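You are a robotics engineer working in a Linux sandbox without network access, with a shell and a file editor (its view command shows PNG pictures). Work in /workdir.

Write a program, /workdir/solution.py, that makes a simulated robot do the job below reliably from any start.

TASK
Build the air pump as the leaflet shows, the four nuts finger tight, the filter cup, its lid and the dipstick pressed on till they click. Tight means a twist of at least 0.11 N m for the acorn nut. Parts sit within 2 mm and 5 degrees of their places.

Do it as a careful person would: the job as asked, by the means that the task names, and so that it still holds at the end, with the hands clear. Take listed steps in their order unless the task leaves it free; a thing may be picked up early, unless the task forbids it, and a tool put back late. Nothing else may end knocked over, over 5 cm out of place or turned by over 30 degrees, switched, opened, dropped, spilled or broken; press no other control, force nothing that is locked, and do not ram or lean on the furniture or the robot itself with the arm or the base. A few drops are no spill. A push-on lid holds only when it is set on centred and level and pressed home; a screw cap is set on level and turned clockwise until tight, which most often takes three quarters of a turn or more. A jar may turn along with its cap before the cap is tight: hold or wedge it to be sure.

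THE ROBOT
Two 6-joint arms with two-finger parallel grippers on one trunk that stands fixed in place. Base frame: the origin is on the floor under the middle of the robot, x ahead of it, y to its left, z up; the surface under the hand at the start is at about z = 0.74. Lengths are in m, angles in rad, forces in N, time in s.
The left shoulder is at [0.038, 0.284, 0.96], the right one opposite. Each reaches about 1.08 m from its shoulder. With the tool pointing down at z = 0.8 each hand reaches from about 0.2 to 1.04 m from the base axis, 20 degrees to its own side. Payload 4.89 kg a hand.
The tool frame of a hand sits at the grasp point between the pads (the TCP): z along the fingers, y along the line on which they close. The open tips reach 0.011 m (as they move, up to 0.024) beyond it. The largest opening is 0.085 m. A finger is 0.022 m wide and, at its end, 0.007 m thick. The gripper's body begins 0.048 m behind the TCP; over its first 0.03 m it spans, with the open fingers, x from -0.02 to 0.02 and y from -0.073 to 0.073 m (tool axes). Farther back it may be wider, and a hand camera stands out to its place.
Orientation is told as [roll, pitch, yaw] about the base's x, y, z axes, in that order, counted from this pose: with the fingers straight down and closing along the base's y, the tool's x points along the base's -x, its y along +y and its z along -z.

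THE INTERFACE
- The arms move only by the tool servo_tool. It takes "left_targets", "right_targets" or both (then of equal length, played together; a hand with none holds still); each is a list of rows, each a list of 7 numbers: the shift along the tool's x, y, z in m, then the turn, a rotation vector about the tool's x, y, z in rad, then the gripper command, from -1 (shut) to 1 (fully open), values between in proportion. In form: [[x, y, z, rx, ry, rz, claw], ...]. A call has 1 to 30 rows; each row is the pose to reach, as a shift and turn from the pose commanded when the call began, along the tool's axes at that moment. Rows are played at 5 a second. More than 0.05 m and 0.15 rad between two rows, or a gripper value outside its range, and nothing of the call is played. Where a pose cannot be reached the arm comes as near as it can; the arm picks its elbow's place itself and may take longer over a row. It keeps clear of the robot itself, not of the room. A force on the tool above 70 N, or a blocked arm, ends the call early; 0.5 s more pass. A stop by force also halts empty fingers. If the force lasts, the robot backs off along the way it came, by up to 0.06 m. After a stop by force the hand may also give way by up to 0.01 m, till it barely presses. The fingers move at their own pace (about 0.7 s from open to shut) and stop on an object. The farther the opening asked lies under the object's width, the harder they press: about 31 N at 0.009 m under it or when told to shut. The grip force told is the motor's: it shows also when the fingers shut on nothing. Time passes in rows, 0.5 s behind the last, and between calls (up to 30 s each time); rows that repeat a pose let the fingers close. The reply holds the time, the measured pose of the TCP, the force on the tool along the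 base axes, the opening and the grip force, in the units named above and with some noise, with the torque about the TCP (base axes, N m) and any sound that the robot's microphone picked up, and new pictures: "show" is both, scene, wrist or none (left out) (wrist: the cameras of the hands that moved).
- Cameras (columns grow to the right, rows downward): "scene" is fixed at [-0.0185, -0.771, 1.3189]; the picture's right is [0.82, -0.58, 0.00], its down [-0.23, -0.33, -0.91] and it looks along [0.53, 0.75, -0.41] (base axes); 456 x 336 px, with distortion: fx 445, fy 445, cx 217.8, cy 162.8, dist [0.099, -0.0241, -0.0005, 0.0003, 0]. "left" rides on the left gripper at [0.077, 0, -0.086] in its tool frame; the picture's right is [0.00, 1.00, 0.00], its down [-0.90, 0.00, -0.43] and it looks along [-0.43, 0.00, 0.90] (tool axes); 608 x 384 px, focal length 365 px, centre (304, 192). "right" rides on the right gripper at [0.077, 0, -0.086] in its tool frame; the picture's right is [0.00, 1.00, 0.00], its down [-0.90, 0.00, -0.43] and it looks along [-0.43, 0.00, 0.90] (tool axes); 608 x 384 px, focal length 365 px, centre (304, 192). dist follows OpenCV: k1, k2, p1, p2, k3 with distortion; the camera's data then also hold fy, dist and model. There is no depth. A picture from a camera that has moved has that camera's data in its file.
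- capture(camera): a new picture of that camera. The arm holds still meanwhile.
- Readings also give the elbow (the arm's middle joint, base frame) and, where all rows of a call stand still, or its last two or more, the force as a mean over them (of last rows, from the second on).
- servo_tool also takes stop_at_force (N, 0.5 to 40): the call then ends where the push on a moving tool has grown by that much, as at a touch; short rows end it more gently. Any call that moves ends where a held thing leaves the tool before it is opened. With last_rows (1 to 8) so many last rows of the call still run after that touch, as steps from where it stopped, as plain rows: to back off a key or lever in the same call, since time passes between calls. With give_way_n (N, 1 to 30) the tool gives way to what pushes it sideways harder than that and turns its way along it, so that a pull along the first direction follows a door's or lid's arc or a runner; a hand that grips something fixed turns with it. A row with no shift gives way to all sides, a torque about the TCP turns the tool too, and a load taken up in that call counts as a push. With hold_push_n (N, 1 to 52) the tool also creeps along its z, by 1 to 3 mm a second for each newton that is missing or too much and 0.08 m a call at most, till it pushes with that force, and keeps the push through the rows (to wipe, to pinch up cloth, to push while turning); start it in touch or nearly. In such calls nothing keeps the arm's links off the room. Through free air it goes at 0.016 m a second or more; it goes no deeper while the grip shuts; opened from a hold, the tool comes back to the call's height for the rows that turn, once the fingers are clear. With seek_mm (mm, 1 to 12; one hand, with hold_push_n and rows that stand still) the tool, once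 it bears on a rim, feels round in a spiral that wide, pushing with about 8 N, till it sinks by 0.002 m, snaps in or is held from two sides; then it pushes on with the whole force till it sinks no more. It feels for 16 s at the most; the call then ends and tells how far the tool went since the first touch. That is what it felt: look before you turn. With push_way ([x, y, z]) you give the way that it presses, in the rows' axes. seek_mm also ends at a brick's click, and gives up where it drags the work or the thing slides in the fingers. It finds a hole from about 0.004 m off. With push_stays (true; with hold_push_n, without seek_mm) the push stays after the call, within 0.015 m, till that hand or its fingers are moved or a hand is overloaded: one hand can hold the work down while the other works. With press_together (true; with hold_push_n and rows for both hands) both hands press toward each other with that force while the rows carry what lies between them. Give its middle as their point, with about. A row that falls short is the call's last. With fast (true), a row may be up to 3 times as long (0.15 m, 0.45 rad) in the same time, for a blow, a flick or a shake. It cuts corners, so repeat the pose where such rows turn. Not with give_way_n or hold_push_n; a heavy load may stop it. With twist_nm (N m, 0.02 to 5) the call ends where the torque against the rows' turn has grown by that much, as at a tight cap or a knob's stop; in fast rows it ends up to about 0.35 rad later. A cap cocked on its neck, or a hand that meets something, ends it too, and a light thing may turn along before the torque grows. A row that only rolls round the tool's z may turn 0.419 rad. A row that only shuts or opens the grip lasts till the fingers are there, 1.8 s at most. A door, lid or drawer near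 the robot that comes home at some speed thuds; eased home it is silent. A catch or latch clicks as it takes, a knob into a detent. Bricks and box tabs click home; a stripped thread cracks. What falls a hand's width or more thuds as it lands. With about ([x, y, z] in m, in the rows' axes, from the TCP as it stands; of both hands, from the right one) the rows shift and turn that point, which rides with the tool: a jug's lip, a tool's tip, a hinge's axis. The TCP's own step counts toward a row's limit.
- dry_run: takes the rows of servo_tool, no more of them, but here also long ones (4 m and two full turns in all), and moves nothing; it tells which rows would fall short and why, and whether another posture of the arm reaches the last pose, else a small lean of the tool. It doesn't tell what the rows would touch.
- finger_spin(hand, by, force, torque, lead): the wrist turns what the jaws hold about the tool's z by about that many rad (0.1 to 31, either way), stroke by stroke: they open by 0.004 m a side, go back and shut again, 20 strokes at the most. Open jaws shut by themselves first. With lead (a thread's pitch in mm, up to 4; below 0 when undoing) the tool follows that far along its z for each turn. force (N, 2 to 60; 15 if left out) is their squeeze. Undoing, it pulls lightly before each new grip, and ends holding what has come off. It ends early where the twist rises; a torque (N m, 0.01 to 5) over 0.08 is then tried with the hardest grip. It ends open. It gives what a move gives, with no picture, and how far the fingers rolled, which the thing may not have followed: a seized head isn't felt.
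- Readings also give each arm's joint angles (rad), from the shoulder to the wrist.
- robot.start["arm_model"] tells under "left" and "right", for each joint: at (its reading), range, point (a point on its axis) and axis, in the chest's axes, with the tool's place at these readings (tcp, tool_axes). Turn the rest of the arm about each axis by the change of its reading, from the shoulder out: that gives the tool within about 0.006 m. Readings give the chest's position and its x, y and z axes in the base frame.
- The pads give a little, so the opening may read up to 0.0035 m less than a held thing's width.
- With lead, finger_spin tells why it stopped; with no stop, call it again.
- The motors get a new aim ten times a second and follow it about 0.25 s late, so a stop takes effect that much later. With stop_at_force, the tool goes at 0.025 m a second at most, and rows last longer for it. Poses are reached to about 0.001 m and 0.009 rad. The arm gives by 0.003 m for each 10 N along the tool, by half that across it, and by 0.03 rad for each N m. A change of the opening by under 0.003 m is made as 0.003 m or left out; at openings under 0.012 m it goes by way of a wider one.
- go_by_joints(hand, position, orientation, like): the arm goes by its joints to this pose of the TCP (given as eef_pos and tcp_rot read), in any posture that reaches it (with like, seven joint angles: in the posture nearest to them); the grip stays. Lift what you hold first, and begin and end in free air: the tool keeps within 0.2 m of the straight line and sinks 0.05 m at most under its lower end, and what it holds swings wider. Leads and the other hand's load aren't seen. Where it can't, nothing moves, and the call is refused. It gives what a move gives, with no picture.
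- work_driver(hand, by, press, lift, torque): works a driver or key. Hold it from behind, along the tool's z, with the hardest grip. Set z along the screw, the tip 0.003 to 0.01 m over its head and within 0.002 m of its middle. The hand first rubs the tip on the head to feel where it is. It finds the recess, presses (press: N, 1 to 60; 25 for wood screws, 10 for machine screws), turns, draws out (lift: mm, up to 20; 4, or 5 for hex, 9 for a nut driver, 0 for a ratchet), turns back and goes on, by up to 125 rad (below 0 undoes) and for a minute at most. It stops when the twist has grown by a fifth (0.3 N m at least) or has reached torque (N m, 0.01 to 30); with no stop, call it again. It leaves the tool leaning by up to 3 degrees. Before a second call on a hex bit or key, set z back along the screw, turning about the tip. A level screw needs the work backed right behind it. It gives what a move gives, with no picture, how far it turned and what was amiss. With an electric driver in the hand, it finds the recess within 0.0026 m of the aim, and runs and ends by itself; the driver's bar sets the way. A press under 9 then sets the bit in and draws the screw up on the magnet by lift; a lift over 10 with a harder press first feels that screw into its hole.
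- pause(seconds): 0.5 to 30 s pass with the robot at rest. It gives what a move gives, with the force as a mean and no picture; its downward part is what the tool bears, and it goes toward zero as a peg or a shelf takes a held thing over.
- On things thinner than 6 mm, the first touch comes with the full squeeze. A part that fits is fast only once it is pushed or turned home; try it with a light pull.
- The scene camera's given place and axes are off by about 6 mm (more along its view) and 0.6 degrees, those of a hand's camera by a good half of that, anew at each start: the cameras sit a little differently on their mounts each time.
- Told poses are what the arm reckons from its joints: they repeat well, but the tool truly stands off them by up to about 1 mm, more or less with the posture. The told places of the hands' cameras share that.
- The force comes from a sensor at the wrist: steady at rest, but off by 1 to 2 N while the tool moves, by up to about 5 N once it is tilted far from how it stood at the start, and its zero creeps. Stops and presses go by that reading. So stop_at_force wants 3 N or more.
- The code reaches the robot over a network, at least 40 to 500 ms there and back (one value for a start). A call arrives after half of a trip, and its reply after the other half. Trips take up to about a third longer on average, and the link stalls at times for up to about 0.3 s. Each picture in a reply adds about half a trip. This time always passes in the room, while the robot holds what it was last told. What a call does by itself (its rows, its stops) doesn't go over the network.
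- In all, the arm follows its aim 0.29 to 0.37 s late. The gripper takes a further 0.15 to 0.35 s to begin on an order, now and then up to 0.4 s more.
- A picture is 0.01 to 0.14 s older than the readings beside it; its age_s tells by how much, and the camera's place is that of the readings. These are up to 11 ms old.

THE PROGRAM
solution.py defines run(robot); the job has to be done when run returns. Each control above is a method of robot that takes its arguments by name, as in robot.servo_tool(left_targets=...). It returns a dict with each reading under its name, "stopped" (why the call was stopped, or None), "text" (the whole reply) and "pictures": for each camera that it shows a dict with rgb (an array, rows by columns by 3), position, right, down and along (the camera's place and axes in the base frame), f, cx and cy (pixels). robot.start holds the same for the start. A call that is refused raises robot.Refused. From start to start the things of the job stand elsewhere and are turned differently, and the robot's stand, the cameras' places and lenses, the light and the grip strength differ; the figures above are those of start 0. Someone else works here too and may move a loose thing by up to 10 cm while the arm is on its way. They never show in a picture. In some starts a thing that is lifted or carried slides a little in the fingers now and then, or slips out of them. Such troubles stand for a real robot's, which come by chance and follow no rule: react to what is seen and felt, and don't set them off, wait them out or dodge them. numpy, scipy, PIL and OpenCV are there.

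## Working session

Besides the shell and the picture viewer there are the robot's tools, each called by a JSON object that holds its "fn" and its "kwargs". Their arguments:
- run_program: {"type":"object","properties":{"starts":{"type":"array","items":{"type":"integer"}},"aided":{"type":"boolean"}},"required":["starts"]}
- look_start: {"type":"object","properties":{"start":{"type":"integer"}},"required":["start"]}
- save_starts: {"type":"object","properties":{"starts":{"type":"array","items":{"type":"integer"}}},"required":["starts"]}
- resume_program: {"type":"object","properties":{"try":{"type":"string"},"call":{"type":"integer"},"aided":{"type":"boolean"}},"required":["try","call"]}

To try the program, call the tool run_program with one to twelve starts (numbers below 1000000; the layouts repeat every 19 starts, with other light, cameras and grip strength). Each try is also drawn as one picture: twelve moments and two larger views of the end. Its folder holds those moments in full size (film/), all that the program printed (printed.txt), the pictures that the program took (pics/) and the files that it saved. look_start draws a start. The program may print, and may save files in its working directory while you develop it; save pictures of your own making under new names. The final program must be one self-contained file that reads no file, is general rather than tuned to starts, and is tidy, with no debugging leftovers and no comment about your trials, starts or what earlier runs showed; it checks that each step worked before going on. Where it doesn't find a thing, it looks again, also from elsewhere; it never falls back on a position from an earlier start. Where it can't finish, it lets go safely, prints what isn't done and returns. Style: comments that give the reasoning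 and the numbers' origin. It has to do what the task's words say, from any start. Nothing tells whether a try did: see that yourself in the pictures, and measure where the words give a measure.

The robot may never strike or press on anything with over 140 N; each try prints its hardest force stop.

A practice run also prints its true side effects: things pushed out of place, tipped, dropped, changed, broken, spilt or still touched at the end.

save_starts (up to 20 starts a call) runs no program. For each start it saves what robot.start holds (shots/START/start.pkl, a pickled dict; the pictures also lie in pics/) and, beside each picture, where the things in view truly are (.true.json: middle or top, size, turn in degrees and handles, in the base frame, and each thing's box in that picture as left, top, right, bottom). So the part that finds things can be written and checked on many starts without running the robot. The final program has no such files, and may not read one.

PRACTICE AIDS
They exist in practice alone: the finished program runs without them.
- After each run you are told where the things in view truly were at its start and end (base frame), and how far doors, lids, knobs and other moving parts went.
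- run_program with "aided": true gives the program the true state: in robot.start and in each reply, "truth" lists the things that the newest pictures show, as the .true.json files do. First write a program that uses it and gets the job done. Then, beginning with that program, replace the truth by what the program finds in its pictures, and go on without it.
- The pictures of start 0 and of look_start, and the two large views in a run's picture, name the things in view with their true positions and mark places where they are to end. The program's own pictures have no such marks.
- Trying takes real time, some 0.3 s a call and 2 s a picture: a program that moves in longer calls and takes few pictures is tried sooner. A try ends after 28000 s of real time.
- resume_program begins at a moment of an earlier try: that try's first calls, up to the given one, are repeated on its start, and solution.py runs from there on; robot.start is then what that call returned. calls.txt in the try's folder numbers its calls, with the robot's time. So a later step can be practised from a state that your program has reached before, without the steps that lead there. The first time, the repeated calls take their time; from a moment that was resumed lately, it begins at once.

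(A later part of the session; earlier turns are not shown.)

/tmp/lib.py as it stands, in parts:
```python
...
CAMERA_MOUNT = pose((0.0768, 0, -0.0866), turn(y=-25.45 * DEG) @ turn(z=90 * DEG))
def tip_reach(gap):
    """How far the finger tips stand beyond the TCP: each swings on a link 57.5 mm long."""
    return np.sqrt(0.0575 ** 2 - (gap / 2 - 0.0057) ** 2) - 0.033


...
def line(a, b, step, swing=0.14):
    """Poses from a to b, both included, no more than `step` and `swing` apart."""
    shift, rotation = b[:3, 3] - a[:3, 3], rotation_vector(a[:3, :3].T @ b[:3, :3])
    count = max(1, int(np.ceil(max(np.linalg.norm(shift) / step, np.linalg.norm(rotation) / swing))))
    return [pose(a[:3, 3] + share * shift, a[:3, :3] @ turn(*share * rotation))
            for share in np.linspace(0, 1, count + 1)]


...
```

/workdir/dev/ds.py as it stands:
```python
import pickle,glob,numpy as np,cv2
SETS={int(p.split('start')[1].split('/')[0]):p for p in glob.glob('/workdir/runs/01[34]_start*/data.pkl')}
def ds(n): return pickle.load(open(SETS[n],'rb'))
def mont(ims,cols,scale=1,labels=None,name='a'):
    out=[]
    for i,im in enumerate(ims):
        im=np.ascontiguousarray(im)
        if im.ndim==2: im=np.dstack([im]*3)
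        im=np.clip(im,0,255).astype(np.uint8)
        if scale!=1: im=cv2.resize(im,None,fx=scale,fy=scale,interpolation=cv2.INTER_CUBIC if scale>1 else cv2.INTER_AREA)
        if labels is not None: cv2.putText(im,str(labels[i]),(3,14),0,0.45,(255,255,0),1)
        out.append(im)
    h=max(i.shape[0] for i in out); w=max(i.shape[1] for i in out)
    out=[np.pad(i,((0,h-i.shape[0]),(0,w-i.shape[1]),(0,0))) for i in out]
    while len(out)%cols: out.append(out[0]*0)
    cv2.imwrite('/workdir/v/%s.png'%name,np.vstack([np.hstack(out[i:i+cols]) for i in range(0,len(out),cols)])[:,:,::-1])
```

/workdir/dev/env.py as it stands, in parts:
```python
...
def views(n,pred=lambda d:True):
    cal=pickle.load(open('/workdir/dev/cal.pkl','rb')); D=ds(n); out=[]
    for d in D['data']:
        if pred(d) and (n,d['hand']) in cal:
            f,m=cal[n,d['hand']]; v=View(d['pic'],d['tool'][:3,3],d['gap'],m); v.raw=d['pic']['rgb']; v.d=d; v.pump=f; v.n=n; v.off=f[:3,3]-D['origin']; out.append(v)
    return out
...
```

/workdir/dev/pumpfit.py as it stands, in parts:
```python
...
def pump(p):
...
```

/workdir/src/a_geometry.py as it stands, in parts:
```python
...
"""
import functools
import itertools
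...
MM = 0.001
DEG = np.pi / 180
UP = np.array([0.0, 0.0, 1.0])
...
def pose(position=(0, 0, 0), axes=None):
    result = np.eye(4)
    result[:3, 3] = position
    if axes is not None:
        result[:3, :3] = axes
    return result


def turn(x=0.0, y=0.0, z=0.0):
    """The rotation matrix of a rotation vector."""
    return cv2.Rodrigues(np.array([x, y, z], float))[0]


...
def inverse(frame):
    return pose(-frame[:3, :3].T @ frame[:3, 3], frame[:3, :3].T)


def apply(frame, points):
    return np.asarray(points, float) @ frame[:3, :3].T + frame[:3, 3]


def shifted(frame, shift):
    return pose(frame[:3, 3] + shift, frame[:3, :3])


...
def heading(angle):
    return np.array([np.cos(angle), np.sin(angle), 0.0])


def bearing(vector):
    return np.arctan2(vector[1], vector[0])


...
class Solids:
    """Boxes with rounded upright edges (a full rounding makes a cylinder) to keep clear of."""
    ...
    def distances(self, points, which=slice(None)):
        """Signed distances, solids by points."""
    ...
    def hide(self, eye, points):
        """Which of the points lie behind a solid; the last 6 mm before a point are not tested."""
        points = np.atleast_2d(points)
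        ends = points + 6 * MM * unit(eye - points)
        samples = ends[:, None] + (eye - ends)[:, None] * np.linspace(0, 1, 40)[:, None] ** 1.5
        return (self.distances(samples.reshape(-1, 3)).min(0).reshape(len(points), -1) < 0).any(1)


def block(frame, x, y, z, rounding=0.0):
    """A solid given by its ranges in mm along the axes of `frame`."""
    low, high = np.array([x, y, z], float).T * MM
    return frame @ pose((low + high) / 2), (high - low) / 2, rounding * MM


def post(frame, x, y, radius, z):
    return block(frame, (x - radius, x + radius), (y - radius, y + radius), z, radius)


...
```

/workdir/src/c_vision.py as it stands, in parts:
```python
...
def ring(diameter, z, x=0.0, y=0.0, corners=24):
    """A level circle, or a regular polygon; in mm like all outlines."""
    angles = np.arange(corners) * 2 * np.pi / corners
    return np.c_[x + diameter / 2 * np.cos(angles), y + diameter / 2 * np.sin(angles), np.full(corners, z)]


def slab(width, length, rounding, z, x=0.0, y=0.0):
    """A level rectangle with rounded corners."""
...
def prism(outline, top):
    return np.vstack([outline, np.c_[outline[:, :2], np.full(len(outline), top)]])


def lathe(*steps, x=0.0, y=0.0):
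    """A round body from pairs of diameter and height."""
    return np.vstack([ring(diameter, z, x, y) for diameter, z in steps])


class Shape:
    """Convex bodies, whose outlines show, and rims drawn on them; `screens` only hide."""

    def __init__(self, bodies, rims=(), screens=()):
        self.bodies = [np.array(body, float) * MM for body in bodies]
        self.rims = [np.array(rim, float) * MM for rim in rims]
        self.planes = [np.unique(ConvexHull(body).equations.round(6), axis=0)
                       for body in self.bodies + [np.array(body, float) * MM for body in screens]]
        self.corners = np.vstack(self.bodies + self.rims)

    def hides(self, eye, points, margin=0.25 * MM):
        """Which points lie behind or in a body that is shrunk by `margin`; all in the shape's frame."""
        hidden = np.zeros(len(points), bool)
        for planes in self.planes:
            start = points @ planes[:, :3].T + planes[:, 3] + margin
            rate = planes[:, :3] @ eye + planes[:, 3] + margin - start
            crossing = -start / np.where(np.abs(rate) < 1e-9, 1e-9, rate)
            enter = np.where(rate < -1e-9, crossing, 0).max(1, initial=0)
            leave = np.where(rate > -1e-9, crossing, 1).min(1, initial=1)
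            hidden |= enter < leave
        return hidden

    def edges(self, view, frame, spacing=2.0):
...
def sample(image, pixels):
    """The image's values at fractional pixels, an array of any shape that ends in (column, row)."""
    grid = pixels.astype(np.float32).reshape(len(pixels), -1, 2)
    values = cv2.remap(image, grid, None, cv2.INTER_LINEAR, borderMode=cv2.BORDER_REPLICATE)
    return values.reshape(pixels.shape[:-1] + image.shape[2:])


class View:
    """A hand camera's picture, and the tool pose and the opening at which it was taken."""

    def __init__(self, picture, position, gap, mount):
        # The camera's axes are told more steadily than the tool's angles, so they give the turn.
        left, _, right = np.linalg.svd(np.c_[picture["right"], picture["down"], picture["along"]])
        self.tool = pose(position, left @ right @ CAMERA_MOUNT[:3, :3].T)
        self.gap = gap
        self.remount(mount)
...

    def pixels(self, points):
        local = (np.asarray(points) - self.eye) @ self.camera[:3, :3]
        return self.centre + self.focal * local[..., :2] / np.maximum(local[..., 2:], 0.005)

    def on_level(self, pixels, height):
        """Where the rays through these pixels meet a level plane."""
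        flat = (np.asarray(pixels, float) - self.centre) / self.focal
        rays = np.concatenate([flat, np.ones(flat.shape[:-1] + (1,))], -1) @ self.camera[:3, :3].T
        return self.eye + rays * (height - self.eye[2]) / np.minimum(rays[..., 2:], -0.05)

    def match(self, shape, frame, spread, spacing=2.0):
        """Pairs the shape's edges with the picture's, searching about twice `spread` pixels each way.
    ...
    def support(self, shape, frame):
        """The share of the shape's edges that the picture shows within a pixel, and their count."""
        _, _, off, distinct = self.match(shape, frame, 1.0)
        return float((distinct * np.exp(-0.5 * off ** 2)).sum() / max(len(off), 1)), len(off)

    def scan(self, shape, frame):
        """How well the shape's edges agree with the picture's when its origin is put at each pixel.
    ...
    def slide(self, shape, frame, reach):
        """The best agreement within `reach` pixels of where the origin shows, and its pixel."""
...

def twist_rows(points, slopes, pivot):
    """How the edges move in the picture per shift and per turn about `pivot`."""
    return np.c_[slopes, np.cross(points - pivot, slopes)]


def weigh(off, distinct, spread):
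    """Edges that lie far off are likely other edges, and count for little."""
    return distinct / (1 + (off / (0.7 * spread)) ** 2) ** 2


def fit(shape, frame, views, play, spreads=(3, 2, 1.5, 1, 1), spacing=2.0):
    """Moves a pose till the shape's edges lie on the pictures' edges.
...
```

```bash
cd /workdir && python3 - <<'E'
p='/workdir/src/c_vision.py'; s=open(p).read()
a=s.index('class Shape:'); b=s.index('    def hides(')
s=s[:a]+'''class Shape:
    """Convex bodies, whose outlines show, and rims drawn on them.

    `holes` are rims that have another colour inside; `screens` are bodies that only hide.
    """

    def __init__(self, bodies, rims=(), holes=(), screens=()):
        self.bodies = [np.array(body, float) * MM for body in bodies]
        self.holes = [np.array(hole, float) * MM for hole in holes]
        self.rims = [np.array(rim, float) * MM for rim in rims] + self.holes
        self.planes = [np.unique(ConvexHull(body).equations.round(6), axis=0)
                       for body in self.bodies + [np.array(body, float) * MM for body in screens]]
        self.corners = np.vstack(self.bodies + self.rims)

'''+s[b:]
a=s.index('class View:'); b=s.index('    def pixels(')
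s=s[:a]+'''# Ranges of hue (degrees, -60 to 300), saturation and brightness, with the bench top as grey 1.
PAINTS = {
    "green": ((130, 175), (0.2, 1), (0.3, 9)),
    "red": ((-12, 7), (0.4, 1), (0.15, 9)),
    "orange": ((6, 18), (0.58, 1), (0.4, 9)),
    "copper": ((15, 33), (0.48, 1), (0.3, 9)),          # the board's wood has its hue, but is paler
    "wood": ((14, 32), (0.25, 0.52), (0.3, 9)),
    "brass": ((30, 65), (0.36, 1), (0.15, 9)),          # also the yellow of element and dipstick
    "blue": ((195, 240), (0.5, 1), (0.2, 9)),
    "pump blue": ((203, 230), (0.25, 0.7), (0.2, 1.2)),
    "black": ((-60, 300), (0, 0.35), (0, 0.48)),
    "dark grey": ((-60, 300), (0, 0.25), (0.2, 0.62)),
    "metal": ((-60, 300), (0, 0.27), (0.52, 9)),
}


class View:
    """A picture with its camera's pose. `rgb` is balanced so that the bench top is a grey of 128."""

    def __init__(self, rgb, camera, focal, centre, free):
        self.rgb, self.camera, self.focal, self.centre, self.free = rgb, camera, focal, centre, free
        self.slope = [cv2.Scharr(rgb, cv2.CV_32F, dx, 1 - dx, scale=1 / 32) for dx in (1, 0)]
        # Most of a picture is plain, so the median slope is the grain; an edge has to stand out of it.
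        self.faint = 2.0 + 2 * float(np.median(np.linalg.norm(self.slope[0][::3, ::3], axis=2)))
        self.masks = {}

    @property
    def eye(self):
        return self.camera[:3, 3]

    def paint(self, name):
        """1 where the picture has this colour, else 0."""
        if name not in self.masks:
            hsv = cv2.cvtColor(self.rgb / 128, cv2.COLOR_RGB2HSV)
            hsv[..., 0] = (hsv[..., 0] + 60) % 360 - 60
            low, high = np.transpose(PAINTS[name])
            self.masks[name] = ((hsv >= low) & (hsv <= high)).all(2) * self.free
        return self.masks[name]

    def outline(self, shape, frame, corner=(0, 0), size=None):
        """The shape drawn into a window of the picture: 1 in its holes, 2 on the rest of it."""
        drawing = np.zeros(self.free.shape if size is None else size[::-1], np.uint8)
        for value, loops in ((2, shape.bodies), (1, shape.holes)):
            for loop in loops:
                sixteenths = np.clip((self.pixels(apply(frame, loop)) - corner) * 16, -5e4, 5e4).astype(np.int32)
                cv2.fillConvexPoly(drawing, cv2.convexHull(sixteenths), value, shift=4)
        return drawing

    def colouring(self, shape, frame, paint):
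        """The shares of the shape that are in view and that have the paint, and the paint's share round it."""
        pixels = self.pixels(apply(frame, shape.corners))
        corner, far = np.floor(pixels.min(0)).astype(int) - 8, np.ceil(pixels.max(0)).astype(int) + 8
        if (far < 8).any() or (corner > self.free.shape[::-1]).any() or (far - corner).max() > 900:
            return 0.0, 0.0, 0.0
        drawing = self.outline(shape, frame, corner, far - corner)
        free, painted = (cv2.warpAffine(mask, np.c_[np.eye(2), -corner], tuple(map(int, far - corner)))
                         for mask in (self.free, self.paint(paint)))
        inside = cv2.erode(drawing, np.ones((3, 3))) == 2
        near, wide = (cv2.dilate(drawing, np.ones((width, width))) > 0 for width in (5, 13))
        return (free[drawing > 0].mean(), painted[inside].sum() / max(free[inside].sum(), 1),
                painted[wide & ~near].mean())

'''+s[b:]
s=s.replace('''def twist_rows(''','''class HandView(View):
    """A hand camera's picture, with the tool pose and the opening at which it was taken."""

    def __init__(self, picture, position, gap, mount):
        # The camera's axes are told more steadily than the tool's angles, so they give the turn.
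        left, _, right = np.linalg.svd(np.c_[picture["right"], picture["down"], picture["along"]])
        self.tool, self.gap = pose(position, left @ right @ CAMERA_MOUNT[:3, :3].T), gap
        rgb = cv2.GaussianBlur(picture["rgb"].astype(np.float32), (0, 0), 0.7)
        logs = np.log(rgb[::4, ::4].reshape(-1, 3) + 4)
        grey = (np.ptp(logs, axis=1) < 0.3) & (logs.mean(1) > np.log(60))
        if grey.any():
            rgb *= 128 / np.exp(np.median(logs[grey], 0))
        free = np.pad(np.ones(np.subtract(rgb.shape[:2], 6), np.float32), 3)
        centre = np.array([picture["cx"], picture["cy"]]) - 0.5          # pixels count from their middles
        super().__init__(rgb, self.tool @ mount, picture["f"], centre, free)

    def mask_fingers(self):
        drawing = self.outline(finger_shape(self.gap, whole=True), self.tool)
        self.free = self.free * (cv2.dilate(drawing, np.ones((5, 5))) == 0)
        self.masks.clear()
        return self


def finger_shape(gap, whole=False):
    """The two pads in the tool frame; `whole` adds what carries them."""
    def box(x, y, z):
        return np.array(list(itertools.product(x, y, z)), float)

    tip = [(side * (7.6 + 3 * np.cos(angle)), -3.6 + 3 * np.sin(angle))
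           for side in (1, -1) for angle in np.linspace(0, np.pi / 2, 4)]
    bodies = [np.array([(x, y, z) for x, z in tip + [(10.6, -37.2), (-10.6, -37.2)] for y in (0.15, 7.25)])]
    if whole:
        bodies += [box((-11, 11), (0, 7.5), (-38, 0)), box((-8, 8), (7, 14), (-45, -7)),
                   np.vstack([box((-14, 14), (0, 24), (-60, -31)), box((-14, 14), (0, 45), (-60, -45))])]
    side_face = box((10.6,), (2.1, 7.25), (-37.2, -3.6))[[0, 1, 3, 2]]
    place = np.array([0, gap / 2, tip_reach(gap)]) / MM
    return Shape(*([(loop + place) * (1, side, 1) for loop in loops for side in (1, -1)]
                   for loops in (bodies, [side_face])))


def overhead(views, height, pitch):
    """The views pieced together as one from far above, true for what lies at this height."""
    seen = np.vstack([view.on_level([(0, 0), (0, 384), (608, 0), (608, 384)], height) for view in views])
    middle = np.mean([view.eye for view in views], 0)
    low, high = np.maximum(seen.min(0), middle - 0.7), np.minimum(seen.max(0), middle + 0.7)
    x, y = np.meshgrid(np.arange(low[0], high[0], pitch), np.arange(high[1], low[1], -pitch))
    points = np.dstack([x, y, np.full(x.shape, height)])
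    rgb, source, nearest = np.zeros(points.shape, np.float32), np.zeros(x.shape, np.uint8), np.full(x.shape, 9.0)
    for number, view in enumerate(views, 1):
        pixels = view.pixels(points)
        # Each spot is taken from the view that sees it most nearly from above.
        slant = np.linalg.norm(points - view.eye, axis=2) / (view.eye[2] - height)
        take = (sample(view.free, pixels) > 0.99) & (slant < nearest)
        rgb[take], source[take], nearest[take] = sample(view.rgb, pixels)[take], number, slant[take]
    seams = cv2.morphologyEx(source, cv2.MORPH_GRADIENT, np.ones((3, 3))) > 0
    return View(rgb, pose((low[0], high[1], height + 100), np.diag([1.0, -1.0, -1.0])), 100 / pitch, np.zeros(2),
                ((source > 0) & ~seams).astype(np.float32))


def peaks(scores, least, apart, most):
    """The pixels of a score map's highest local maxima."""
    rows, columns = np.nonzero((scores > least) & (scores >= cv2.dilate(scores, np.ones((apart, apart)))))
    found = []
    for index in np.argsort(-scores[rows, columns]):
        pixel = np.array([columns[index], rows[index]])
        if all(np.abs(pixel - other).max() > apart / 2 for other in found):
            found.append(pixel)
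            if len(found) == most:
                break
    return found


def twist_rows(''')
s+='''

def rough_mount(view):
    """The camera's place on the hand to about 1 mm, from where the open fingers show."""
    fingers, tries = finger_shape(view.gap), []
    for depth in np.arange(-16, 17, 2) * MM:
        mount = CAMERA_MOUNT @ pose((0, 0, depth))
        view.camera = view.tool @ mount
        score, pixel = view.slide(fingers, view.tool, 60)
        shift = (view.pixels(view.tool[:3, 3]) - pixel) * inverse(mount)[2, 3] / view.focal
        tries.append((score, mount @ pose((*shift, 0))))
    return max(tries, key=lambda scored: scored[0])[1]


def calibrate(shape, frame, views, mount):
    """Fits an upright thing's pose and the camera's mount together, to the thing and the fingers."""
    play = np.array([0.01, 0.01, 0.01, 0, 0, 0.05, 0.004, 0.004, 0.004, 0.008, 0.008, 0.008])
    moved, fingers = np.zeros(12), finger_shape(views[0].gap)
    for spread in (6, 5, 4, 3, 2, 1.5, 1, 1):
        normal, pull = np.eye(12), -moved
        for view in views:
            view.camera = view.tool @ mount
            for seen, at, loose in ((shape, frame, 1), (fingers, view.tool, 0)):
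                points, slopes, off, distinct = view.match(seen, at, spread)
                camera_rows = -twist_rows(points, slopes, view.eye) @ np.kron(np.eye(2), view.camera[:3, :3])
                rows = np.c_[loose * twist_rows(points, slopes, frame[:3, 3]), camera_rows] * play
                weighted = rows.T * weigh(off, distinct, spread)
                normal, pull = normal + weighted @ rows, pull + weighted @ off
        step = np.linalg.solve(normal, pull)
        moved += step
        step *= play
        frame = pose(frame[:3, 3] + step[:3], turn(*step[3:6]) @ frame[:3, :3])
        mount = mount @ pose(step[6:9], turn(*step[9:]))
    for view in views:
        view.camera = view.tool @ mount
    return frame, mount
'''
s=s.replace("borderMode=cv2.BORDER_REPLICATE)","borderMode=cv2.BORDER_CONSTANT)")
open(p,'w').write(s)
E
cat > src/d_parts.py <<'E'
# ---------------------------------------------------------------------------------------------
# The kit. A part's frame is at the middle of its underside, turned as it sits on the pump. The
# pump's frame is on the bench under the piston, with x toward the flywheel.
# ---------------------------------------------------------------------------------------------
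STUDS = [(x, y) for x in (19.5, -19.5) for y in (31, -31)]
DECK, STUD_TOP, TUBE, TUBE_TOP, POCKET, SPIGOT = 84.5, 195.4, -52.3, 61.2, 11.6, 4.0
PUMP = Shape(
    [prism(slab(114, 140.2, 1, 0, x=-11.1), 6.3), lathe((109.4, 50.6), (109.4, 65.9))[:, ::-1] + (0, 0, 58.1)]
    + [lathe((7.7, DECK), (7.7, STUD_TOP - 1.3), (5.2, STUD_TOP), x=x, y=y) for x, y in STUDS],
    rims=[slab(58.1, 82.3, 7.8, DECK), ring(32, 134.8), ring(11.9, TUBE_TOP, TUBE), ring(21.8, TUBE_TOP, TUBE)]
    + [ring(5.2, STUD_TOP, x, y) for x, y in STUDS]
    + [ring(6.5, 8.6, x, y) for x in (-56.2, 34.1) for y in (60.4, -60.4)],
    screens=[np.vstack([slab(76, 100, 14, 6), slab(76, 100, 14, 76), slab(64, 88, 10, DECK - 0.5)]),
             lathe((36, 100), (36, 134.5)), lathe((21.8, 0), (21.8, TUBE_TOP), x=TUBE)])

UPRIGHT, ON_SIDE, UPSIDE_DOWN = np.eye(3), turn(x=np.pi / 2), turn(x=np.pi)


@dataclasses.dataclass(eq=False)
class Kind:
    name: str
    shape: Shape
    paint: str
    turns: int                  # in how many turns about its axis it is the same; 0 for a round one
    width: float                # mm between the pads
    waist: float                # mm: the height at which the pads take it
    depths: tuple               # mm by which the finger tips may reach past the waist, the best first
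    rests: tuple = (UPRIGHT,)   # the ways it can lie
    count: int = 1
    face: Shape = None          # its flat top, where it is sought by that and not by its colour

    @property
    def height(self):
        return self.shape.corners[:, 2].max()

    def lying(self, rest, spot, yaw):
        """Its pose when it rests with its waist over a spot of a level surface."""
        axes = turn(z=yaw) @ rest
        waist = axes[:, 2] * self.waist * MM * (1, 1, 0)
        return pose(spot - waist - (self.shape.corners @ axes[2]).min() * UP, axes)

    def boxes(self):
        """Its bodies as ranges in mm with a rounding."""
        for body in self.shape.bodies:
            low, high = body.min(0) / MM, body.max(0) / MM
            radius = np.linalg.norm(body[:, :2] / MM - (low + high)[:2] / 2, axis=1).max()
            yield *zip(low, high), (high - low)[:2].min() / 2 if radius < 0.51 * (high - low)[:2].max() else 0


def flat(*loops):
    return Shape([], loops)


def plate(name, paint, thickness, openings, depths, waist=None, extras=(), **more):
    """A part with the stack's outline and the four holes for the studs."""
    top = slab(58, 82, 8, thickness)
    holes = [ring(9.2, thickness, x, y) for x, y in STUDS] + [ring(size, thickness, 0, y) for size, y in openings]
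    shape = Shape([prism(slab(58, 82, 8, 0), thickness), *extras], [top] if thickness > 5 else [], holes)
    return Kind(name, shape, paint, more.pop("turns", 2), 58, thickness / 2 if waist is None else waist, depths,
                face=flat(top, *holes), **more)


def valve(name, paint):
    return Kind(name, Shape([lathe((16.7, 0), (16.7, 13.5)), lathe((5, 13.5), (5, 15.7))], [ring(16.7, 13.5)]),
                paint, 0, 16.7, 9.5, (3.5, 2), (UPRIGHT, ON_SIDE))


def nut_shape():
    foot, shoulder = ring(16.2, 0, corners=6), ring(16.2, 12.5, corners=6)
    dome = lathe((13, 12.5), *[(13 * np.cos(angle), 13.5 + 6.5 * np.sin(angle)) for angle in np.linspace(0, 1.4, 5)])
    flats = [[foot[side - 1], foot[side], shoulder[side], shoulder[side - 1]] for side in (0, 2, 4)]
    return Shape([np.vstack([foot, shoulder]), dome], flats)


NIPPLE = [lathe(*steps)[:, [0, 2, 1]] * (1, -1, 1) + (0, 0, 11.5)
          for steps in ([(14, 41), (14, 46)], [(7.5, 46), (7.5, 57.6)])]
BASE_GASKET = plate("base gasket", "green", 1.5, [(40.2, 0)], (5, 3, 0.5))
CYLINDER = plate("finned cylinder", "red", 60, [(44.6, 0)], (10, 4), waist=48)
COPPER_GASKET = plate("copper gasket", "copper", 2, [(41.2, 0)], (5, 3, 0.5))
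VALVE_PLATE = plate("valve plate", "metal", 8, [(18.2, POCKET), (18.2, -POCKET)], (6, 3))
INTAKE_VALVE, OUTLET_VALVE = valve("intake valve", "blue"), valve("outlet valve", "brass")
HEAD_GASKET = plate("head gasket", "dark grey", 1.5, [(19.5, POCKET), (19.5, -POCKET)], (5, 3, 0.5))
HEAD = plate("cylinder head", "metal", 26, [], (7, 2), waist=15, turns=1,
             extras=[lathe((12.2, 26), (12.2, 33.2), y=SPIGOT), *NIPPLE])
WASHER = Kind("washer", Shape([lathe((16.6, 0), (16.6, 1.6))], holes=[ring(9, 1.6)]), "metal", 0, 16.8, 0.8,
              (1.5, 0.5), count=4, face=flat(ring(16.6, 1.6), ring(9, 1.6)))
NUT = Kind("acorn nut", nut_shape(), "brass", 6, 14, 7, (4, 2), (ON_SIDE, UPRIGHT), count=4)
CUP = Kind("filter cup", Shape([lathe((43, 0), (43, 10)), lathe((38.6, 10), (38.6, 18.5))], [ring(32.5, 18.5)]),
           "black", 0, 43, 6, (3, 1.5), face=flat(ring(43, 10)))
ELEMENT = Kind("filter element", Shape([lathe((30, 0), (30, 23))], [ring(30, 23)], [ring(13.5, 23)]),
               "brass", 0, 30, 17, (4, 2), (UPRIGHT, ON_SIDE))
LID = Kind("filter lid", Shape([lathe((44.8, 0), (44.8, 27.5), (42, 29))], [ring(42, 29)]), "orange", 0, 44.8, 18, (7, 3))
DIPSTICK = Kind("dipstick", Shape([lathe((3.8, 0), (3.8, 38.5)), lathe((11.5, 38.5), (11.5, 46)),
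                                   lathe((20, 46), (20, 63))]), "brass", 0, 20, 55, (6, 3), (ON_SIDE,))
KINDS = [BASE_GASKET, CYLINDER, COPPER_GASKET, VALVE_PLATE, INTAKE_VALVE, OUTLET_VALVE, HEAD_GASKET, HEAD,
         WASHER, NUT, CUP, ELEMENT, LID, DIPSTICK]


@dataclasses.dataclass(eq=False)
class Part:
    kind: Kind
    frame: np.ndarray
    score: float = 0.0

    @property
    def waist(self):
        return apply(self.frame, (0, 0, self.kind.waist * MM))

    def solids(self):
        return [block(self.frame, *box) for box in self.kind.boxes()]
E
sed -i 's/^import functools/import dataclasses\nimport functools/' src/a_geometry.py
cd dev && python3 - <<'E'
s=open('env.py').read()
s=s.replace("v=View(d['pic'],d['tool'][:3,3],d['gap'],m);","v=HandView(d['pic'],d['tool'][:3,3],d['gap'],m).mask_fingers(); v.hand=d['hand'];")
open('env.py','w').write(s)
E
cat > t10.py <<'E'
from env import *
V=views(17,lambda d:d['tag']=='survey')
t=time.time(); o=overhead(V,.75,1.5*MM); print(time.time()-t,o.rgb.shape)
V2=views(8,lambda d:d['tag']=='survey'); o2=overhead(V2,.75,1.5*MM)
v=V[5]
def show(o): return np.rot90(o.rgb*(0.3+0.7*o.free[...,None]))
mont([show(o)[:560,:900],show(o2)[:560,:900],v.rgb*(1-.0*v.free[...,None])+(1-v.free[...,None])*(0,0,90),np.dstack([v.paint('brass'),v.paint('wood'),v.paint('blue')+.5*v.paint('black')])*255],2)
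E
python3 t10.py
```

```text
0.9264941215515137 (915, 589, 3)
```

View /workdir/v/a.png

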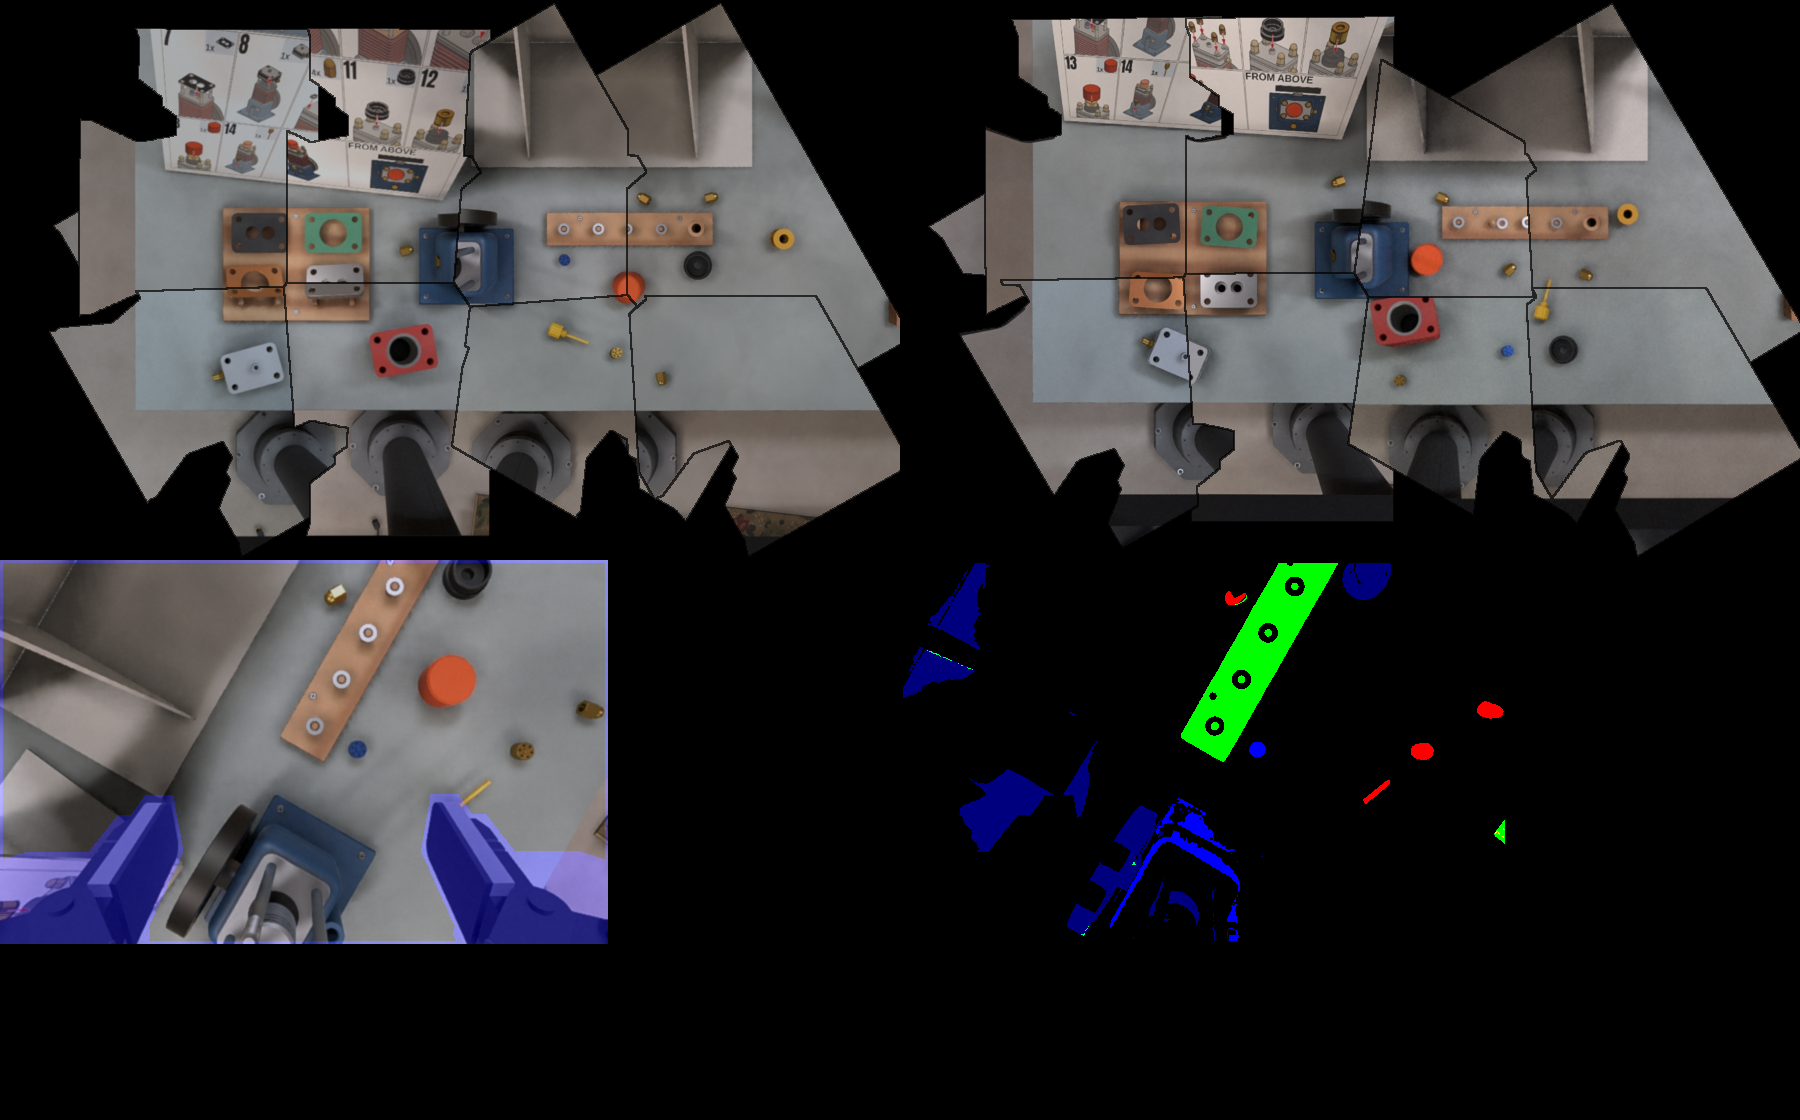

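```bash
cd /workdir && python3 - <<'E'
p='/workdir/src/c_vision.py'; s=open(p).read()
s=s.replace('''                   np.vstack([box((-14, 14), (0, 24), (-60, -31)), box((-14, 14), (0, 45), (-60, -45))])]''','''                   np.vstack([box((-14, 14), (3, 22), (-60, -35)), box((-14, 14), (3, 45), (-60, -48))])]''')
s=s.replace('''    "metal": (''','''    "glint": ((-60, 300), (0, 0.5), (1.5, 9)),          # a shiny face that mirrors the lamp
    "metal": (''')
s=s.replace('''        free, painted = (cv2.warpAffine(mask, np.c_[np.eye(2), -corner], tuple(map(int, far - corner)))
                         for mask in (self.free, self.paint(paint)))''','''        free, painted, glint = (cv2.warpAffine(mask, np.c_[np.eye(2), -corner], tuple(map(int, far - corner)))
                                for mask in (self.free, self.paint(paint), self.paint("glint")))''')
s=s.replace('''        return (free[drawing > 0].mean(), painted[inside].sum() / max(free[inside].sum(), 1),
                painted[wide & ~near].mean())''','''        # Glints may be of any colour, so they count little against the paint.
        counted = (free - 0.8 * glint * (1 - painted))[inside].sum()
        return free[drawing > 0].mean(), painted[inside].sum() / max(counted, 1), painted[wide & ~near].mean()''')
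open(p,'w').write(s)
p='/workdir/src/d_parts.py'; s=open(p).read()
s=s.replace('''    count: int = 1
''','''    count: int = 1
    levels: tuple = (0, 9)      # mm over the bench at which it may rest, the likeliest first
''')
s=s.replace('''(5, 3, 0.5))''','''(5, 3, 0.5), levels=RACKED)''').replace("(6, 3))\nINTAKE","(6, 3), levels=RACKED)\nINTAKE")
s=s.replace("BASE_GASKET = plate","RACKED = (21, 9, 0)         # on the board's rails, on the board, on the bench\nBASE_GASKET = plate")
s=s.replace("count=4, face=flat(ring(16.6","count=4, levels=(19, 9, 0), face=flat(ring(16.6")
open(p,'w').write(s)
E
cat > src/e_bench.py <<'E'
# ---------------------------------------------------------------------------------------------
# The bench: what stands on it, and how it is found in pictures
# ---------------------------------------------------------------------------------------------
SURE = 0.45         # true parts score 0.6 to 0.95, the best false matches about 0.3


def best_places(mosaic, face, yaws, most, weight=1.0):
    """The poses at which a flat outline agrees best with an overhead view, with their scores."""
    origin = mosaic.eye - 100 * UP - face.corners[0, 2] * UP
    maps = np.array([mosaic.scan(face, pose(origin, turn(z=yaw))) for yaw in yaws]) * weight
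    scores = maps.max(0)
    return [(scores[row, column], pose(origin + np.array([column, -row, 0]) * 100 / mosaic.focal,
                                       turn(z=yaws[maps[:, row, column].argmax()])))
            for column, row in peaks(scores, 0.12, 9, most)]


class Bench:
    def __init__(self, pump):
        self.pump = pump
        self.height = pump[2, 3]
        self.loose, self.built = [], []
        self.fixed = [block(pump, (-600, 900), (-1500, 1500), (-50, 0)),           # the bench top
                      block(pump, (-68, 46), (-70, 70), (0, 6.5)),                 # base plate
                      block(pump, (-37, 37), (-50, 50), (0, DECK), 12),            # crankcase
                      block(pump, (-12, 12), (-56, 56), (25, 60)),                 # its plugs
                      block(pump, (30, 52), (-12, 12), (46, 70)),                  # hub
                      block(pump @ pose((0, 0, 58.1 * MM), turn(y=np.pi / 2)), (-55, 55), (-55, 55), (50, 66), 55),
                      post(pump, TUBE, 0, 11, (0, TUBE_TOP)), post(pump, 0, 0, 18, (DECK, 135)),
                      *(post(pump, x, y, 4, (DECK, STUD_TOP)) for x, y in STUDS)]
        # Until they are measured, all that may stand beside and behind the pump is kept clear of.
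        self.fittings = [block(pump, (-260, 90), (-700, 520), (0, 70)), block(pump, (90, 500), (-1200, 520), (0, 280))]

    def solids(self, without=(), loose=True):
        parts = self.built + (self.loose if loose else [])
        return Solids(self.fixed + self.fittings
                      + [solid for part in parts if part not in without for solid in part.solids()])

    def spot(self, x, y, z=0.0):
        return apply(self.pump, np.array([x, y, z]) * MM)

    def local(self, point):
        return apply(inverse(self.pump), point) / MM

    def measure_fittings(self, views):
        """Finds the plates' board, the washers' strip and the feet of the two leaflet stands."""
        mosaic = overhead(views, self.height + 9 * MM, 2 * MM)
        yaws = bearing(self.pump[:, 0]) + np.arange(-12, 13, 2) * DEG
        fittings = []
        for width, length in ((170, 220), (48, 270)):
            wood = cv2.blur(mosaic.paint("wood"), (width // 2, length // 2))
            face = flat(slab(width, length, 1, 9))
            found = best_places(mosaic, face, yaws, 1, np.minimum(1, 3 * wood))
            if not found:
                return False
            frame = fit(face, found[0][1], [mosaic], (0.005, 0.005, 0, 0, 0, 0.02))
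            fittings.append(block(frame, (-width / 2, width / 2), (-length / 2, length / 2), (0, 9)))
        # The strip carries four pegs for the washers and, at its far end, a tube.
        fittings += [post(frame, 0, y, 6, (0, 18.5)) for y in (110, 60, 10, -40)] + [post(frame, 0, -100, 10.5, (0, 66))]
        mosaic = overhead(views, self.height, 2 * MM)
        # The pump's leaflet leans back by 28 degrees. The one beside it shows its back: a thin foot
        # with two ribs, and the sheet leaning over them to 37 mm behind the foot's edge.
        foot = self.stand_foot(mosaic, 225)
        fittings.append(block(foot @ pose(axes=turn(y=28 * DEG)), (-2, 200), (-235, 235), (-30, 305)))
        foot = self.stand_foot(mosaic, -220)
        fittings += [block(foot, (-2, 200), (-215, 215), (0, 4)), block(foot, (10, 200), (-215, 215), (0, 150)),
                     block(foot, (28, 200), (-215, 215), (0, 272))]
        # Farther to the right stands another kit.
        self.fittings = fittings + [block(self.pump, (-230, 500), (-1200, -600), (0, 120)),
                                    block(self.pump, (90, 500), (-1200, -560), (0, 280))]
        return True

    def stand_foot(self, mosaic, y):
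        """The nearest long straight edge behind the row of fittings, as a pose at its middle."""
        along = np.linspace(-190, 190, 96) * MM
        for x in np.arange(84, 230, 1.0):
            for yaw in bearing(self.pump[:, 0]) + np.arange(-12, 12.1, 0.5) * DEG:
                pixels = mosaic.pixels(self.spot(x, y) + along[:, None] * heading(yaw + np.pi / 2))
                cosine, sine = (sample(field, pixels) for field in mosaic.grain)
                if np.percentile(cosine * np.cos(2 * yaw) - sine * np.sin(2 * yaw), 25) > 0.15:
                    return pose(self.spot(x, y), turn(z=yaw))
        return pose(self.spot(84, y), self.pump[:3, :3])        # unseen: as near as it could stand

    def good_views(self, kind, frame, views, solids):
        """The three nearest views that show most of a part."""
        low, high = kind.shape.corners.min(0), kind.shape.corners.max(0)
        probes = apply(frame, (low + high) / 2 + 0.35 * (high - low) * [(0, 0, 1), (1, 1, 1), (1, -1, 1), (-1, 1, 1), (-1, -1, 1)])
        chosen = []
        for view in sorted(views, key=lambda view: np.linalg.norm(view.eye - probes[0])):
            shown = sample(view.free, view.pixels(probes)) > 0.5
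            if shown.sum() >= 4 and (shown & ~solids.hide(view.eye, probes)).sum() >= 4 and len(chosen) < 3:
                chosen.append(view)
        return chosen

    def recognise(self, views, kinds, known=()):
        """The parts of these kinds that the views show, apart from the known ones."""
        solids, mosaics = self.solids(loose=False), {}
        found = list(known)
        for attempt in range(3):
            wanted = [kind for kind in kinds if attempt < len(kind.levels)
                      and sum(part.kind is kind for part in found + self.built) < kind.count]
            guesses = []
            for kind in wanted:
                level = self.height + kind.levels[attempt] * MM
                starts = self.by_face(kind, views, level, mosaics) if kind.face else self.by_colour(kind, views, level)
                for frames in starts:
                    x, y, _ = self.local(frames[0][:3, 3])
                    if not (-260 < x < 230 and abs(y) < 580) or any(clash(Part(kind, frames[0]), part) for part in found):
                        continue
                    seen = self.good_views(kind, frames[0], views, solids)
                    guesses += [locate(kind, frame, seen) for frame in frames if seen]
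            for part in sorted(guesses, key=lambda part: -part.score):
                if (part.score > SURE and not any(clash(part, other) for other in found + self.built)
                        and sum(other.kind is part.kind for other in found + self.built) < part.kind.count):
                    found.append(part)
        return found[len(known):]

    @staticmethod
    def by_face(kind, views, level, mosaics):
        """Lists of likely poses, one for each spot where the kind's flat top seems to be."""
        pitch = 2 * MM if kind.width > 30 else MM
        key = round((level + kind.face.corners[0, 2]) / (6 * MM)), pitch
        if key not in mosaics:
            mosaics[key] = overhead(views, key[0] * 6 * MM, pitch)
        size = int(kind.width * MM / pitch)
        coloured = np.minimum(1, 2.5 * cv2.blur(mosaics[key].paint(kind.paint), (size, size)))
        yaws = np.arange(0, np.pi, 6 * DEG) if kind.turns else [0.0]
        for _, frame in best_places(mosaics[key], kind.face, yaws, 2 + 2 * kind.count, coloured):
            frame[2, 3] = level
            # The head may point either way, and a plate that slid off its rails lies aslant.
            others = ([turn(z=np.pi)] if kind.turns == 1 else
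                      [turn(y=20 * DEG), turn(y=-20 * DEG)] if kind.levels is RACKED else [])
            yield [frame] + [frame @ pose(axes=axes) for axes in others]

    @staticmethod
    def by_colour(kind, views, level):
        """Lists of likely poses, one for each patch of the kind's colour that is thick enough."""
        patches = []
        for view in sorted(views, key=lambda view: view.eye[2]):
            size = kind.width * MM * view.focal / (view.eye[2] - level)
            for pixel in peaks(cv2.GaussianBlur(view.paint(kind.paint), (0, 0), size / 3), 0.4, int(size), 12):
                spot = view.on_level(pixel, level + 10 * MM)
                patches.append((np.linalg.norm(spot - view.eye), spot - 10 * MM * UP, view))
        taken = []
        for _, spot, view in sorted(patches, key=lambda patch: patch[0]):
            if any(np.linalg.norm(spot - other) < 8 * MM for other in taken):
                continue
            taken.append(spot)
            frames = [kind.lying(rest, spot, yaw) for rest in kind.rests for yaw in
                      (np.arange(0, 360, 20) if rest is ON_SIDE else (0, 30) if kind.turns else (0,)) * np.array(DEG)]
            colourings = [view.colouring(kind.shape, frame, kind.paint) for frame in frames]
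            merits = np.array([inside - around for _, inside, around in colourings])
            best = [frames[index] for index in np.argsort(-merits)[:6] if merits[index] > max(0.3, merits.max() - 0.15)]
            if best:
                yield best


def judge(kind, frame, views):
    """From 0 to 1: how well the views bear out a part's edges and colour."""
    scores = []
    for view in views:
        _, inside, around = view.colouring(kind.shape, frame, kind.paint)
        # A small part would also fit inside a larger one of its colour, but not with a clear margin.
        scores.append(view.support(kind.shape, frame) * min(1, inside / 0.75) * (1 if kind.face else 1 - around))
    return float(np.mean(scores))


def locate(kind, frame, views, spreads=(4, 3, 2, 1.5, 1, 1)):
    """A resting part, fitted to the views from a pose near the true one."""
    rise, slant = (0.004 if kind.face or len(views) > 1 else 0.0005), (0.1 if kind.levels is RACKED else 0)
    spin = 0.3 if kind.turns or frame[2, 2] < 0.5 else 0
    frame = fit(kind.shape, frame, views, (0.01, 0.01, rise, slant, slant, spin), spreads)
    return Part(kind, frame, judge(kind, frame, views))


def clash(part, other):
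    """Whether two findings are of one thing, as they lie in each other."""
    return any(Solids(a.solids()).distances(b.waist[None]).min() < 3 * MM for a, b in ((part, other), (other, part)))
E
python3 - <<'E'
p='/workdir/src/c_vision.py'; s=open(p).read()
s=s.replace('''show within a pixel, and their count."""''','XX').replace('''the picture shows within a pixel, and their count."""''','''the picture shows within a pixel."""''').replace("max(len(off), 1)), len(off)","max(len(off), 1))")
open(p,'w').write(s)
E
cd dev; cat > t11.py <<'E'
from env import *
import sys
ims=[]
for n in map(int,sys.argv[1:]):
    A=views(n); V=[v for v in A if v.d['tag']=='survey']
    for v in V: v.camera=shifted(v.camera,A[0].pump[:3,3]-v.pump[:3,3])
    B=Bench(A[0].pump); t=time.time(); ok=B.measure_fittings(V); t1=time.time(); found=B.recognise(V,KINDS)
    print(n,ok,'%.1f %.1f s'%(t1-t,time.time()-t1),[B.local(f[0][:3,3])[:2].round().tolist()+[round(bearing(f[0][:,0])/DEG)] for f in [B.fittings[i] for i in (0,1,7,8)]],len(found))
    T=[t for v in A for t in v.d['truth']]; line=[]
    for p in found:
        c=apply(p.frame,(p.kind.shape.corners.min(0)+p.kind.shape.corners.max(0))/2)-A[0].off
        cand=[np.linalg.norm(c-t['centre']) for t in T if p.kind.name in t['name']]
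        e=min(cand+[9])/MM
        line.append('%s %.2f%s'%(p.kind.name[:9],p.score,'' if e<2 else ' ?' if e>60 else ' ERR%.0f'%e))
    print('   ',', '.join(line),' MISSING',[k.name for k in KINDS if sum(p.kind is k for p in found)<k.count],flush=True)
E
(python3 t11.py 1 3 5 6 > o1.txt 2>&1 & python3 t11.py 8 11 12 17 > o2.txt 2>&1; wait); cat o1.txt o2.txt
```

```text
1 True 2.6 21.9 s [[-7.0, 256.0, 0], [45.0, -235.0, 0], [235.0, 245.0, 8], [184.0, -241.0, -12]] 19
    washer 0.99, washer 0.99, washer 0.98, filter el 0.92, washer 0.91, base gask 0.91, finned cy 0.89, acorn nut 0.86, copper ga 0.85, cylinder  0.85, head gask 0.83, acorn nut 0.81 ?, acorn nut 0.79, acorn nut 0.77, valve pla 0.76, outlet va 0.73, intake va 0.71, filter cu 0.70 ?, dipstick 0.51 ?  MISSING ['filter lid']
3 True 3.0 24.2 s [[-7.0, 255.0, 0], [45.0, -249.0, 0], [246.0, 242.0, 6], [196.0, -199.0, 12]] 19
    washer 0.98, washer 0.95, washer 0.94, washer 0.91, base gask 0.91, head gask 0.90, filter el 0.90, finned cy 0.89, copper ga 0.86, acorn nut 0.84, acorn nut 0.84, acorn nut 0.83, cylinder  0.82, valve pla 0.80, dipstick 0.78 ?, outlet va 0.77, intake va 0.76, acorn nut 0.74, filter li 0.71 ?  MISSING ['filter cup']
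5 True 2.9 20.4 s [[-8.0, 255.0, 0], [45.0, -250.0, 0], [242.0, 247.0, 8], [203.0, -221.0, -1]] 20
    washer 0.99, finned cy 0.97, washer 0.96, washer 0.96, washer 0.94, base gask 0.92, copper ga 0.91, filter el 0.91, cylinder  0.89, head gask 0.88, dipstick 0.87 ?, intake va 0.86, outlet va 0.82, acorn nut 0.77, filter li 0.76 ?, acorn nut 0.76, valve pla 0.75, acorn nut 0.74, filter cu 0.71 ?, acorn nut 0.64 ERR3  MISSING []
6 True 2.9 21.7 s [[-8.0, 255.0, 0], [45.0, -250.0, 0], [236.0, 254.0, 11], [184.0, -236.0, -10]] 19
    washer 0.97, washer 0.94, washer 0.94, washer 0.93, filter el 0.92, base gask 0.92, head gask 0.90, finned cy 0.89, copper ga 0.88, acorn nut 0.83, acorn nut 0.83, dipstick 0.82, cylinder  0.81, outlet va 0.80, valve pla 0.80, acorn nut 0.78, filter li 0.75, acorn nut 0.63, filter cu 0.45 ERR3  MISSING ['intake valve']
8 True 3.5 20.2 s [[-7.0, 253.0, 0], [45.0, -249.0, 0], [328.0, 213.0, -4], [187.0, -238.0, -10]] 20
    washer 0.97, washer 0.93, filter el 0.91, base gask 0.90, washer 0.90, finned cy 0.88, head gask 0.86 ERR2, copper ga 0.85, intake va 0.84, cylinder  0.83 ERR3, acorn nut 0.81, acorn nut 0.77, valve pla 0.75 ERR2, acorn nut 0.73, outlet va 0.70, filter li 0.67 ?, filter cu 0.65, acorn nut 0.63 ERR2, dipstick 0.52 ?, washer 0.48 ERR8  MISSING []
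11 True 3.2 21.6 s [[-8.0, 256.0, 0], [45.0, -250.0, 0], [261.0, 212.0, -5], [184.0, -241.0, -12]] 20
    washer 0.98, washer 0.97, washer 0.93 ERR8, base gask 0.90, filter el 0.90, finned cy 0.89, cylinder  0.88, copper ga 0.87, washer 0.87, head gask 0.85, acorn nut 0.82, outlet va 0.80, valve pla 0.74, intake va 0.74, filter cu 0.73 ?, acorn nut 0.73, filter li 0.71 ?, acorn nut 0.64 ERR5, dipstick 0.57 ?, acorn nut 0.56 ?  MISSING []
12 True 3.2 21.7 s [[-7.0, 256.0, 0], [45.0, -251.0, 0], [266.0, 214.0, -4], [203.0, -219.0, 1]] 19
    washer 0.98, washer 0.96, washer 0.96, washer 0.95, finned cy 0.94, cylinder  0.94, base gask 0.92, copper ga 0.88, acorn nut 0.85, acorn nut 0.84, intake va 0.83, head gask 0.83, filter li 0.80, acorn nut 0.77, valve pla 0.76, acorn nut 0.75, outlet va 0.70, filter cu 0.68, filter el 0.47 ERR7  MISSING ['dipstick']
17 True 2.6 20.1 s [[-7.0, 256.0, 0], [45.0, -250.0, 0], [236.0, 228.0, 1], [197.0, -241.0, -12]] 19
    filter el 0.94, base gask 0.93, washer 0.93, washer 0.92 ERR2, finned cy 0.92, washer 0.92, head gask 0.90, washer 0.90 ERR2, dipstick 0.90 ?, cylinder  0.86, intake va 0.84, copper ga 0.82, acorn nut 0.82, outlet va 0.81, acorn nut 0.80, acorn nut 0.76, filter cu 0.74, valve pla 0.72, filter li 0.63 ?  MISSING ['acorn nut']
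```

```bash
cd /workdir/dev; python3 -m cProfile -s cumtime t11.py 17 2>&1 | grep -E "src/|filter2D|cv2|built-in|method" | head -24 | cut -c1-150; cat > t12.py <<'E'
from env import *
ims=[]
for n in (1,3,6,12,17,8):
    A=views(n); V=[v for v in A if v.d['tag']=='survey']
    o=overhead(V,.74,1.5*MM); c=o.pixels(A[0].pump[:3,3]).astype(int)
    im=cv2.warpAffine(o.rgb*1.3,np.array([[0,1,300-c[1]],[-1,0,c[0]+150.]]),(680,300)); ims.append(im)
mont(ims,2,1.35,(1,3,6,12,17,8))
E
python3 t12.py
```

```text
    386/1    0.008    0.000   27.924   27.924 {built-in method builtins.exec}
      275    0.176    0.001    8.390    0.031 {built-in method builtins.sum}
      416    8.169    0.020    8.169    0.020 {filter2D}
   105120    1.910    0.000    1.910    0.000 {method 'reduce' of 'numpy.ufunc' objects}
   453/44    0.001    0.000    0.683    0.016 {built-in method builtins.__import__}
    17207    0.023    0.000    0.537    0.000 {method 'sum' of 'numpy.ndarray' objects}
    17207    0.014    0.000    0.514    0.000 _methods.py:49(_sum)
    64/26    0.017    0.000    0.474    0.018 {built-in method _imp.exec_dynamic}
 1466/376    0.003    0.000    0.449    0.001 {built-in method builtins.any}
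    61595    0.360    0.000    0.360    0.000 {method 'astype' of 'numpy.ndarray' objects}
       62    0.001    0.000    0.302    0.005 {method 'all' of 'numpy.ndarray' objects}
       62    0.001    0.000    0.301    0.005 _methods.py:66(_all)
   123587    0.282    0.000    0.282    0.000 {built-in method numpy.array}
35292/34667    0.021    0.000    0.240    0.000 {built-in method builtins.hasattr}
    24481    0.025    0.000    0.208    0.000 {method 'max' of 'numpy.ndarray' objects}
    24761    0.015    0.000    0.184    0.000 _methods.py:41(_amax)
    21155    0.022    0.000    0.163    0.000 {method 'min' of 'numpy.ndarray' objects}
    25522    0.147    0.000    0.147    0.000 _methods.py:98(_clip)
    21435    0.013    0.000    0.143    0.000 _methods.py:45(_amin)
    16297    0.047    0.000    0.141    0.000 {method 'clip' of 'numpy.generic' objects}
     4898    0.065    0.000    0.130    0.000 _methods.py:117(_mean)
     4573    0.008    0.000    0.124    0.000 {method 'mean' of 'numpy.ndarray' objects}
    64/61    0.097    0.002    0.109    0.002 {built-in method _imp.create_dynamic}
   294791    0.094    0.000    0.094    0.000 {built-in method builtins.isinstance}
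```

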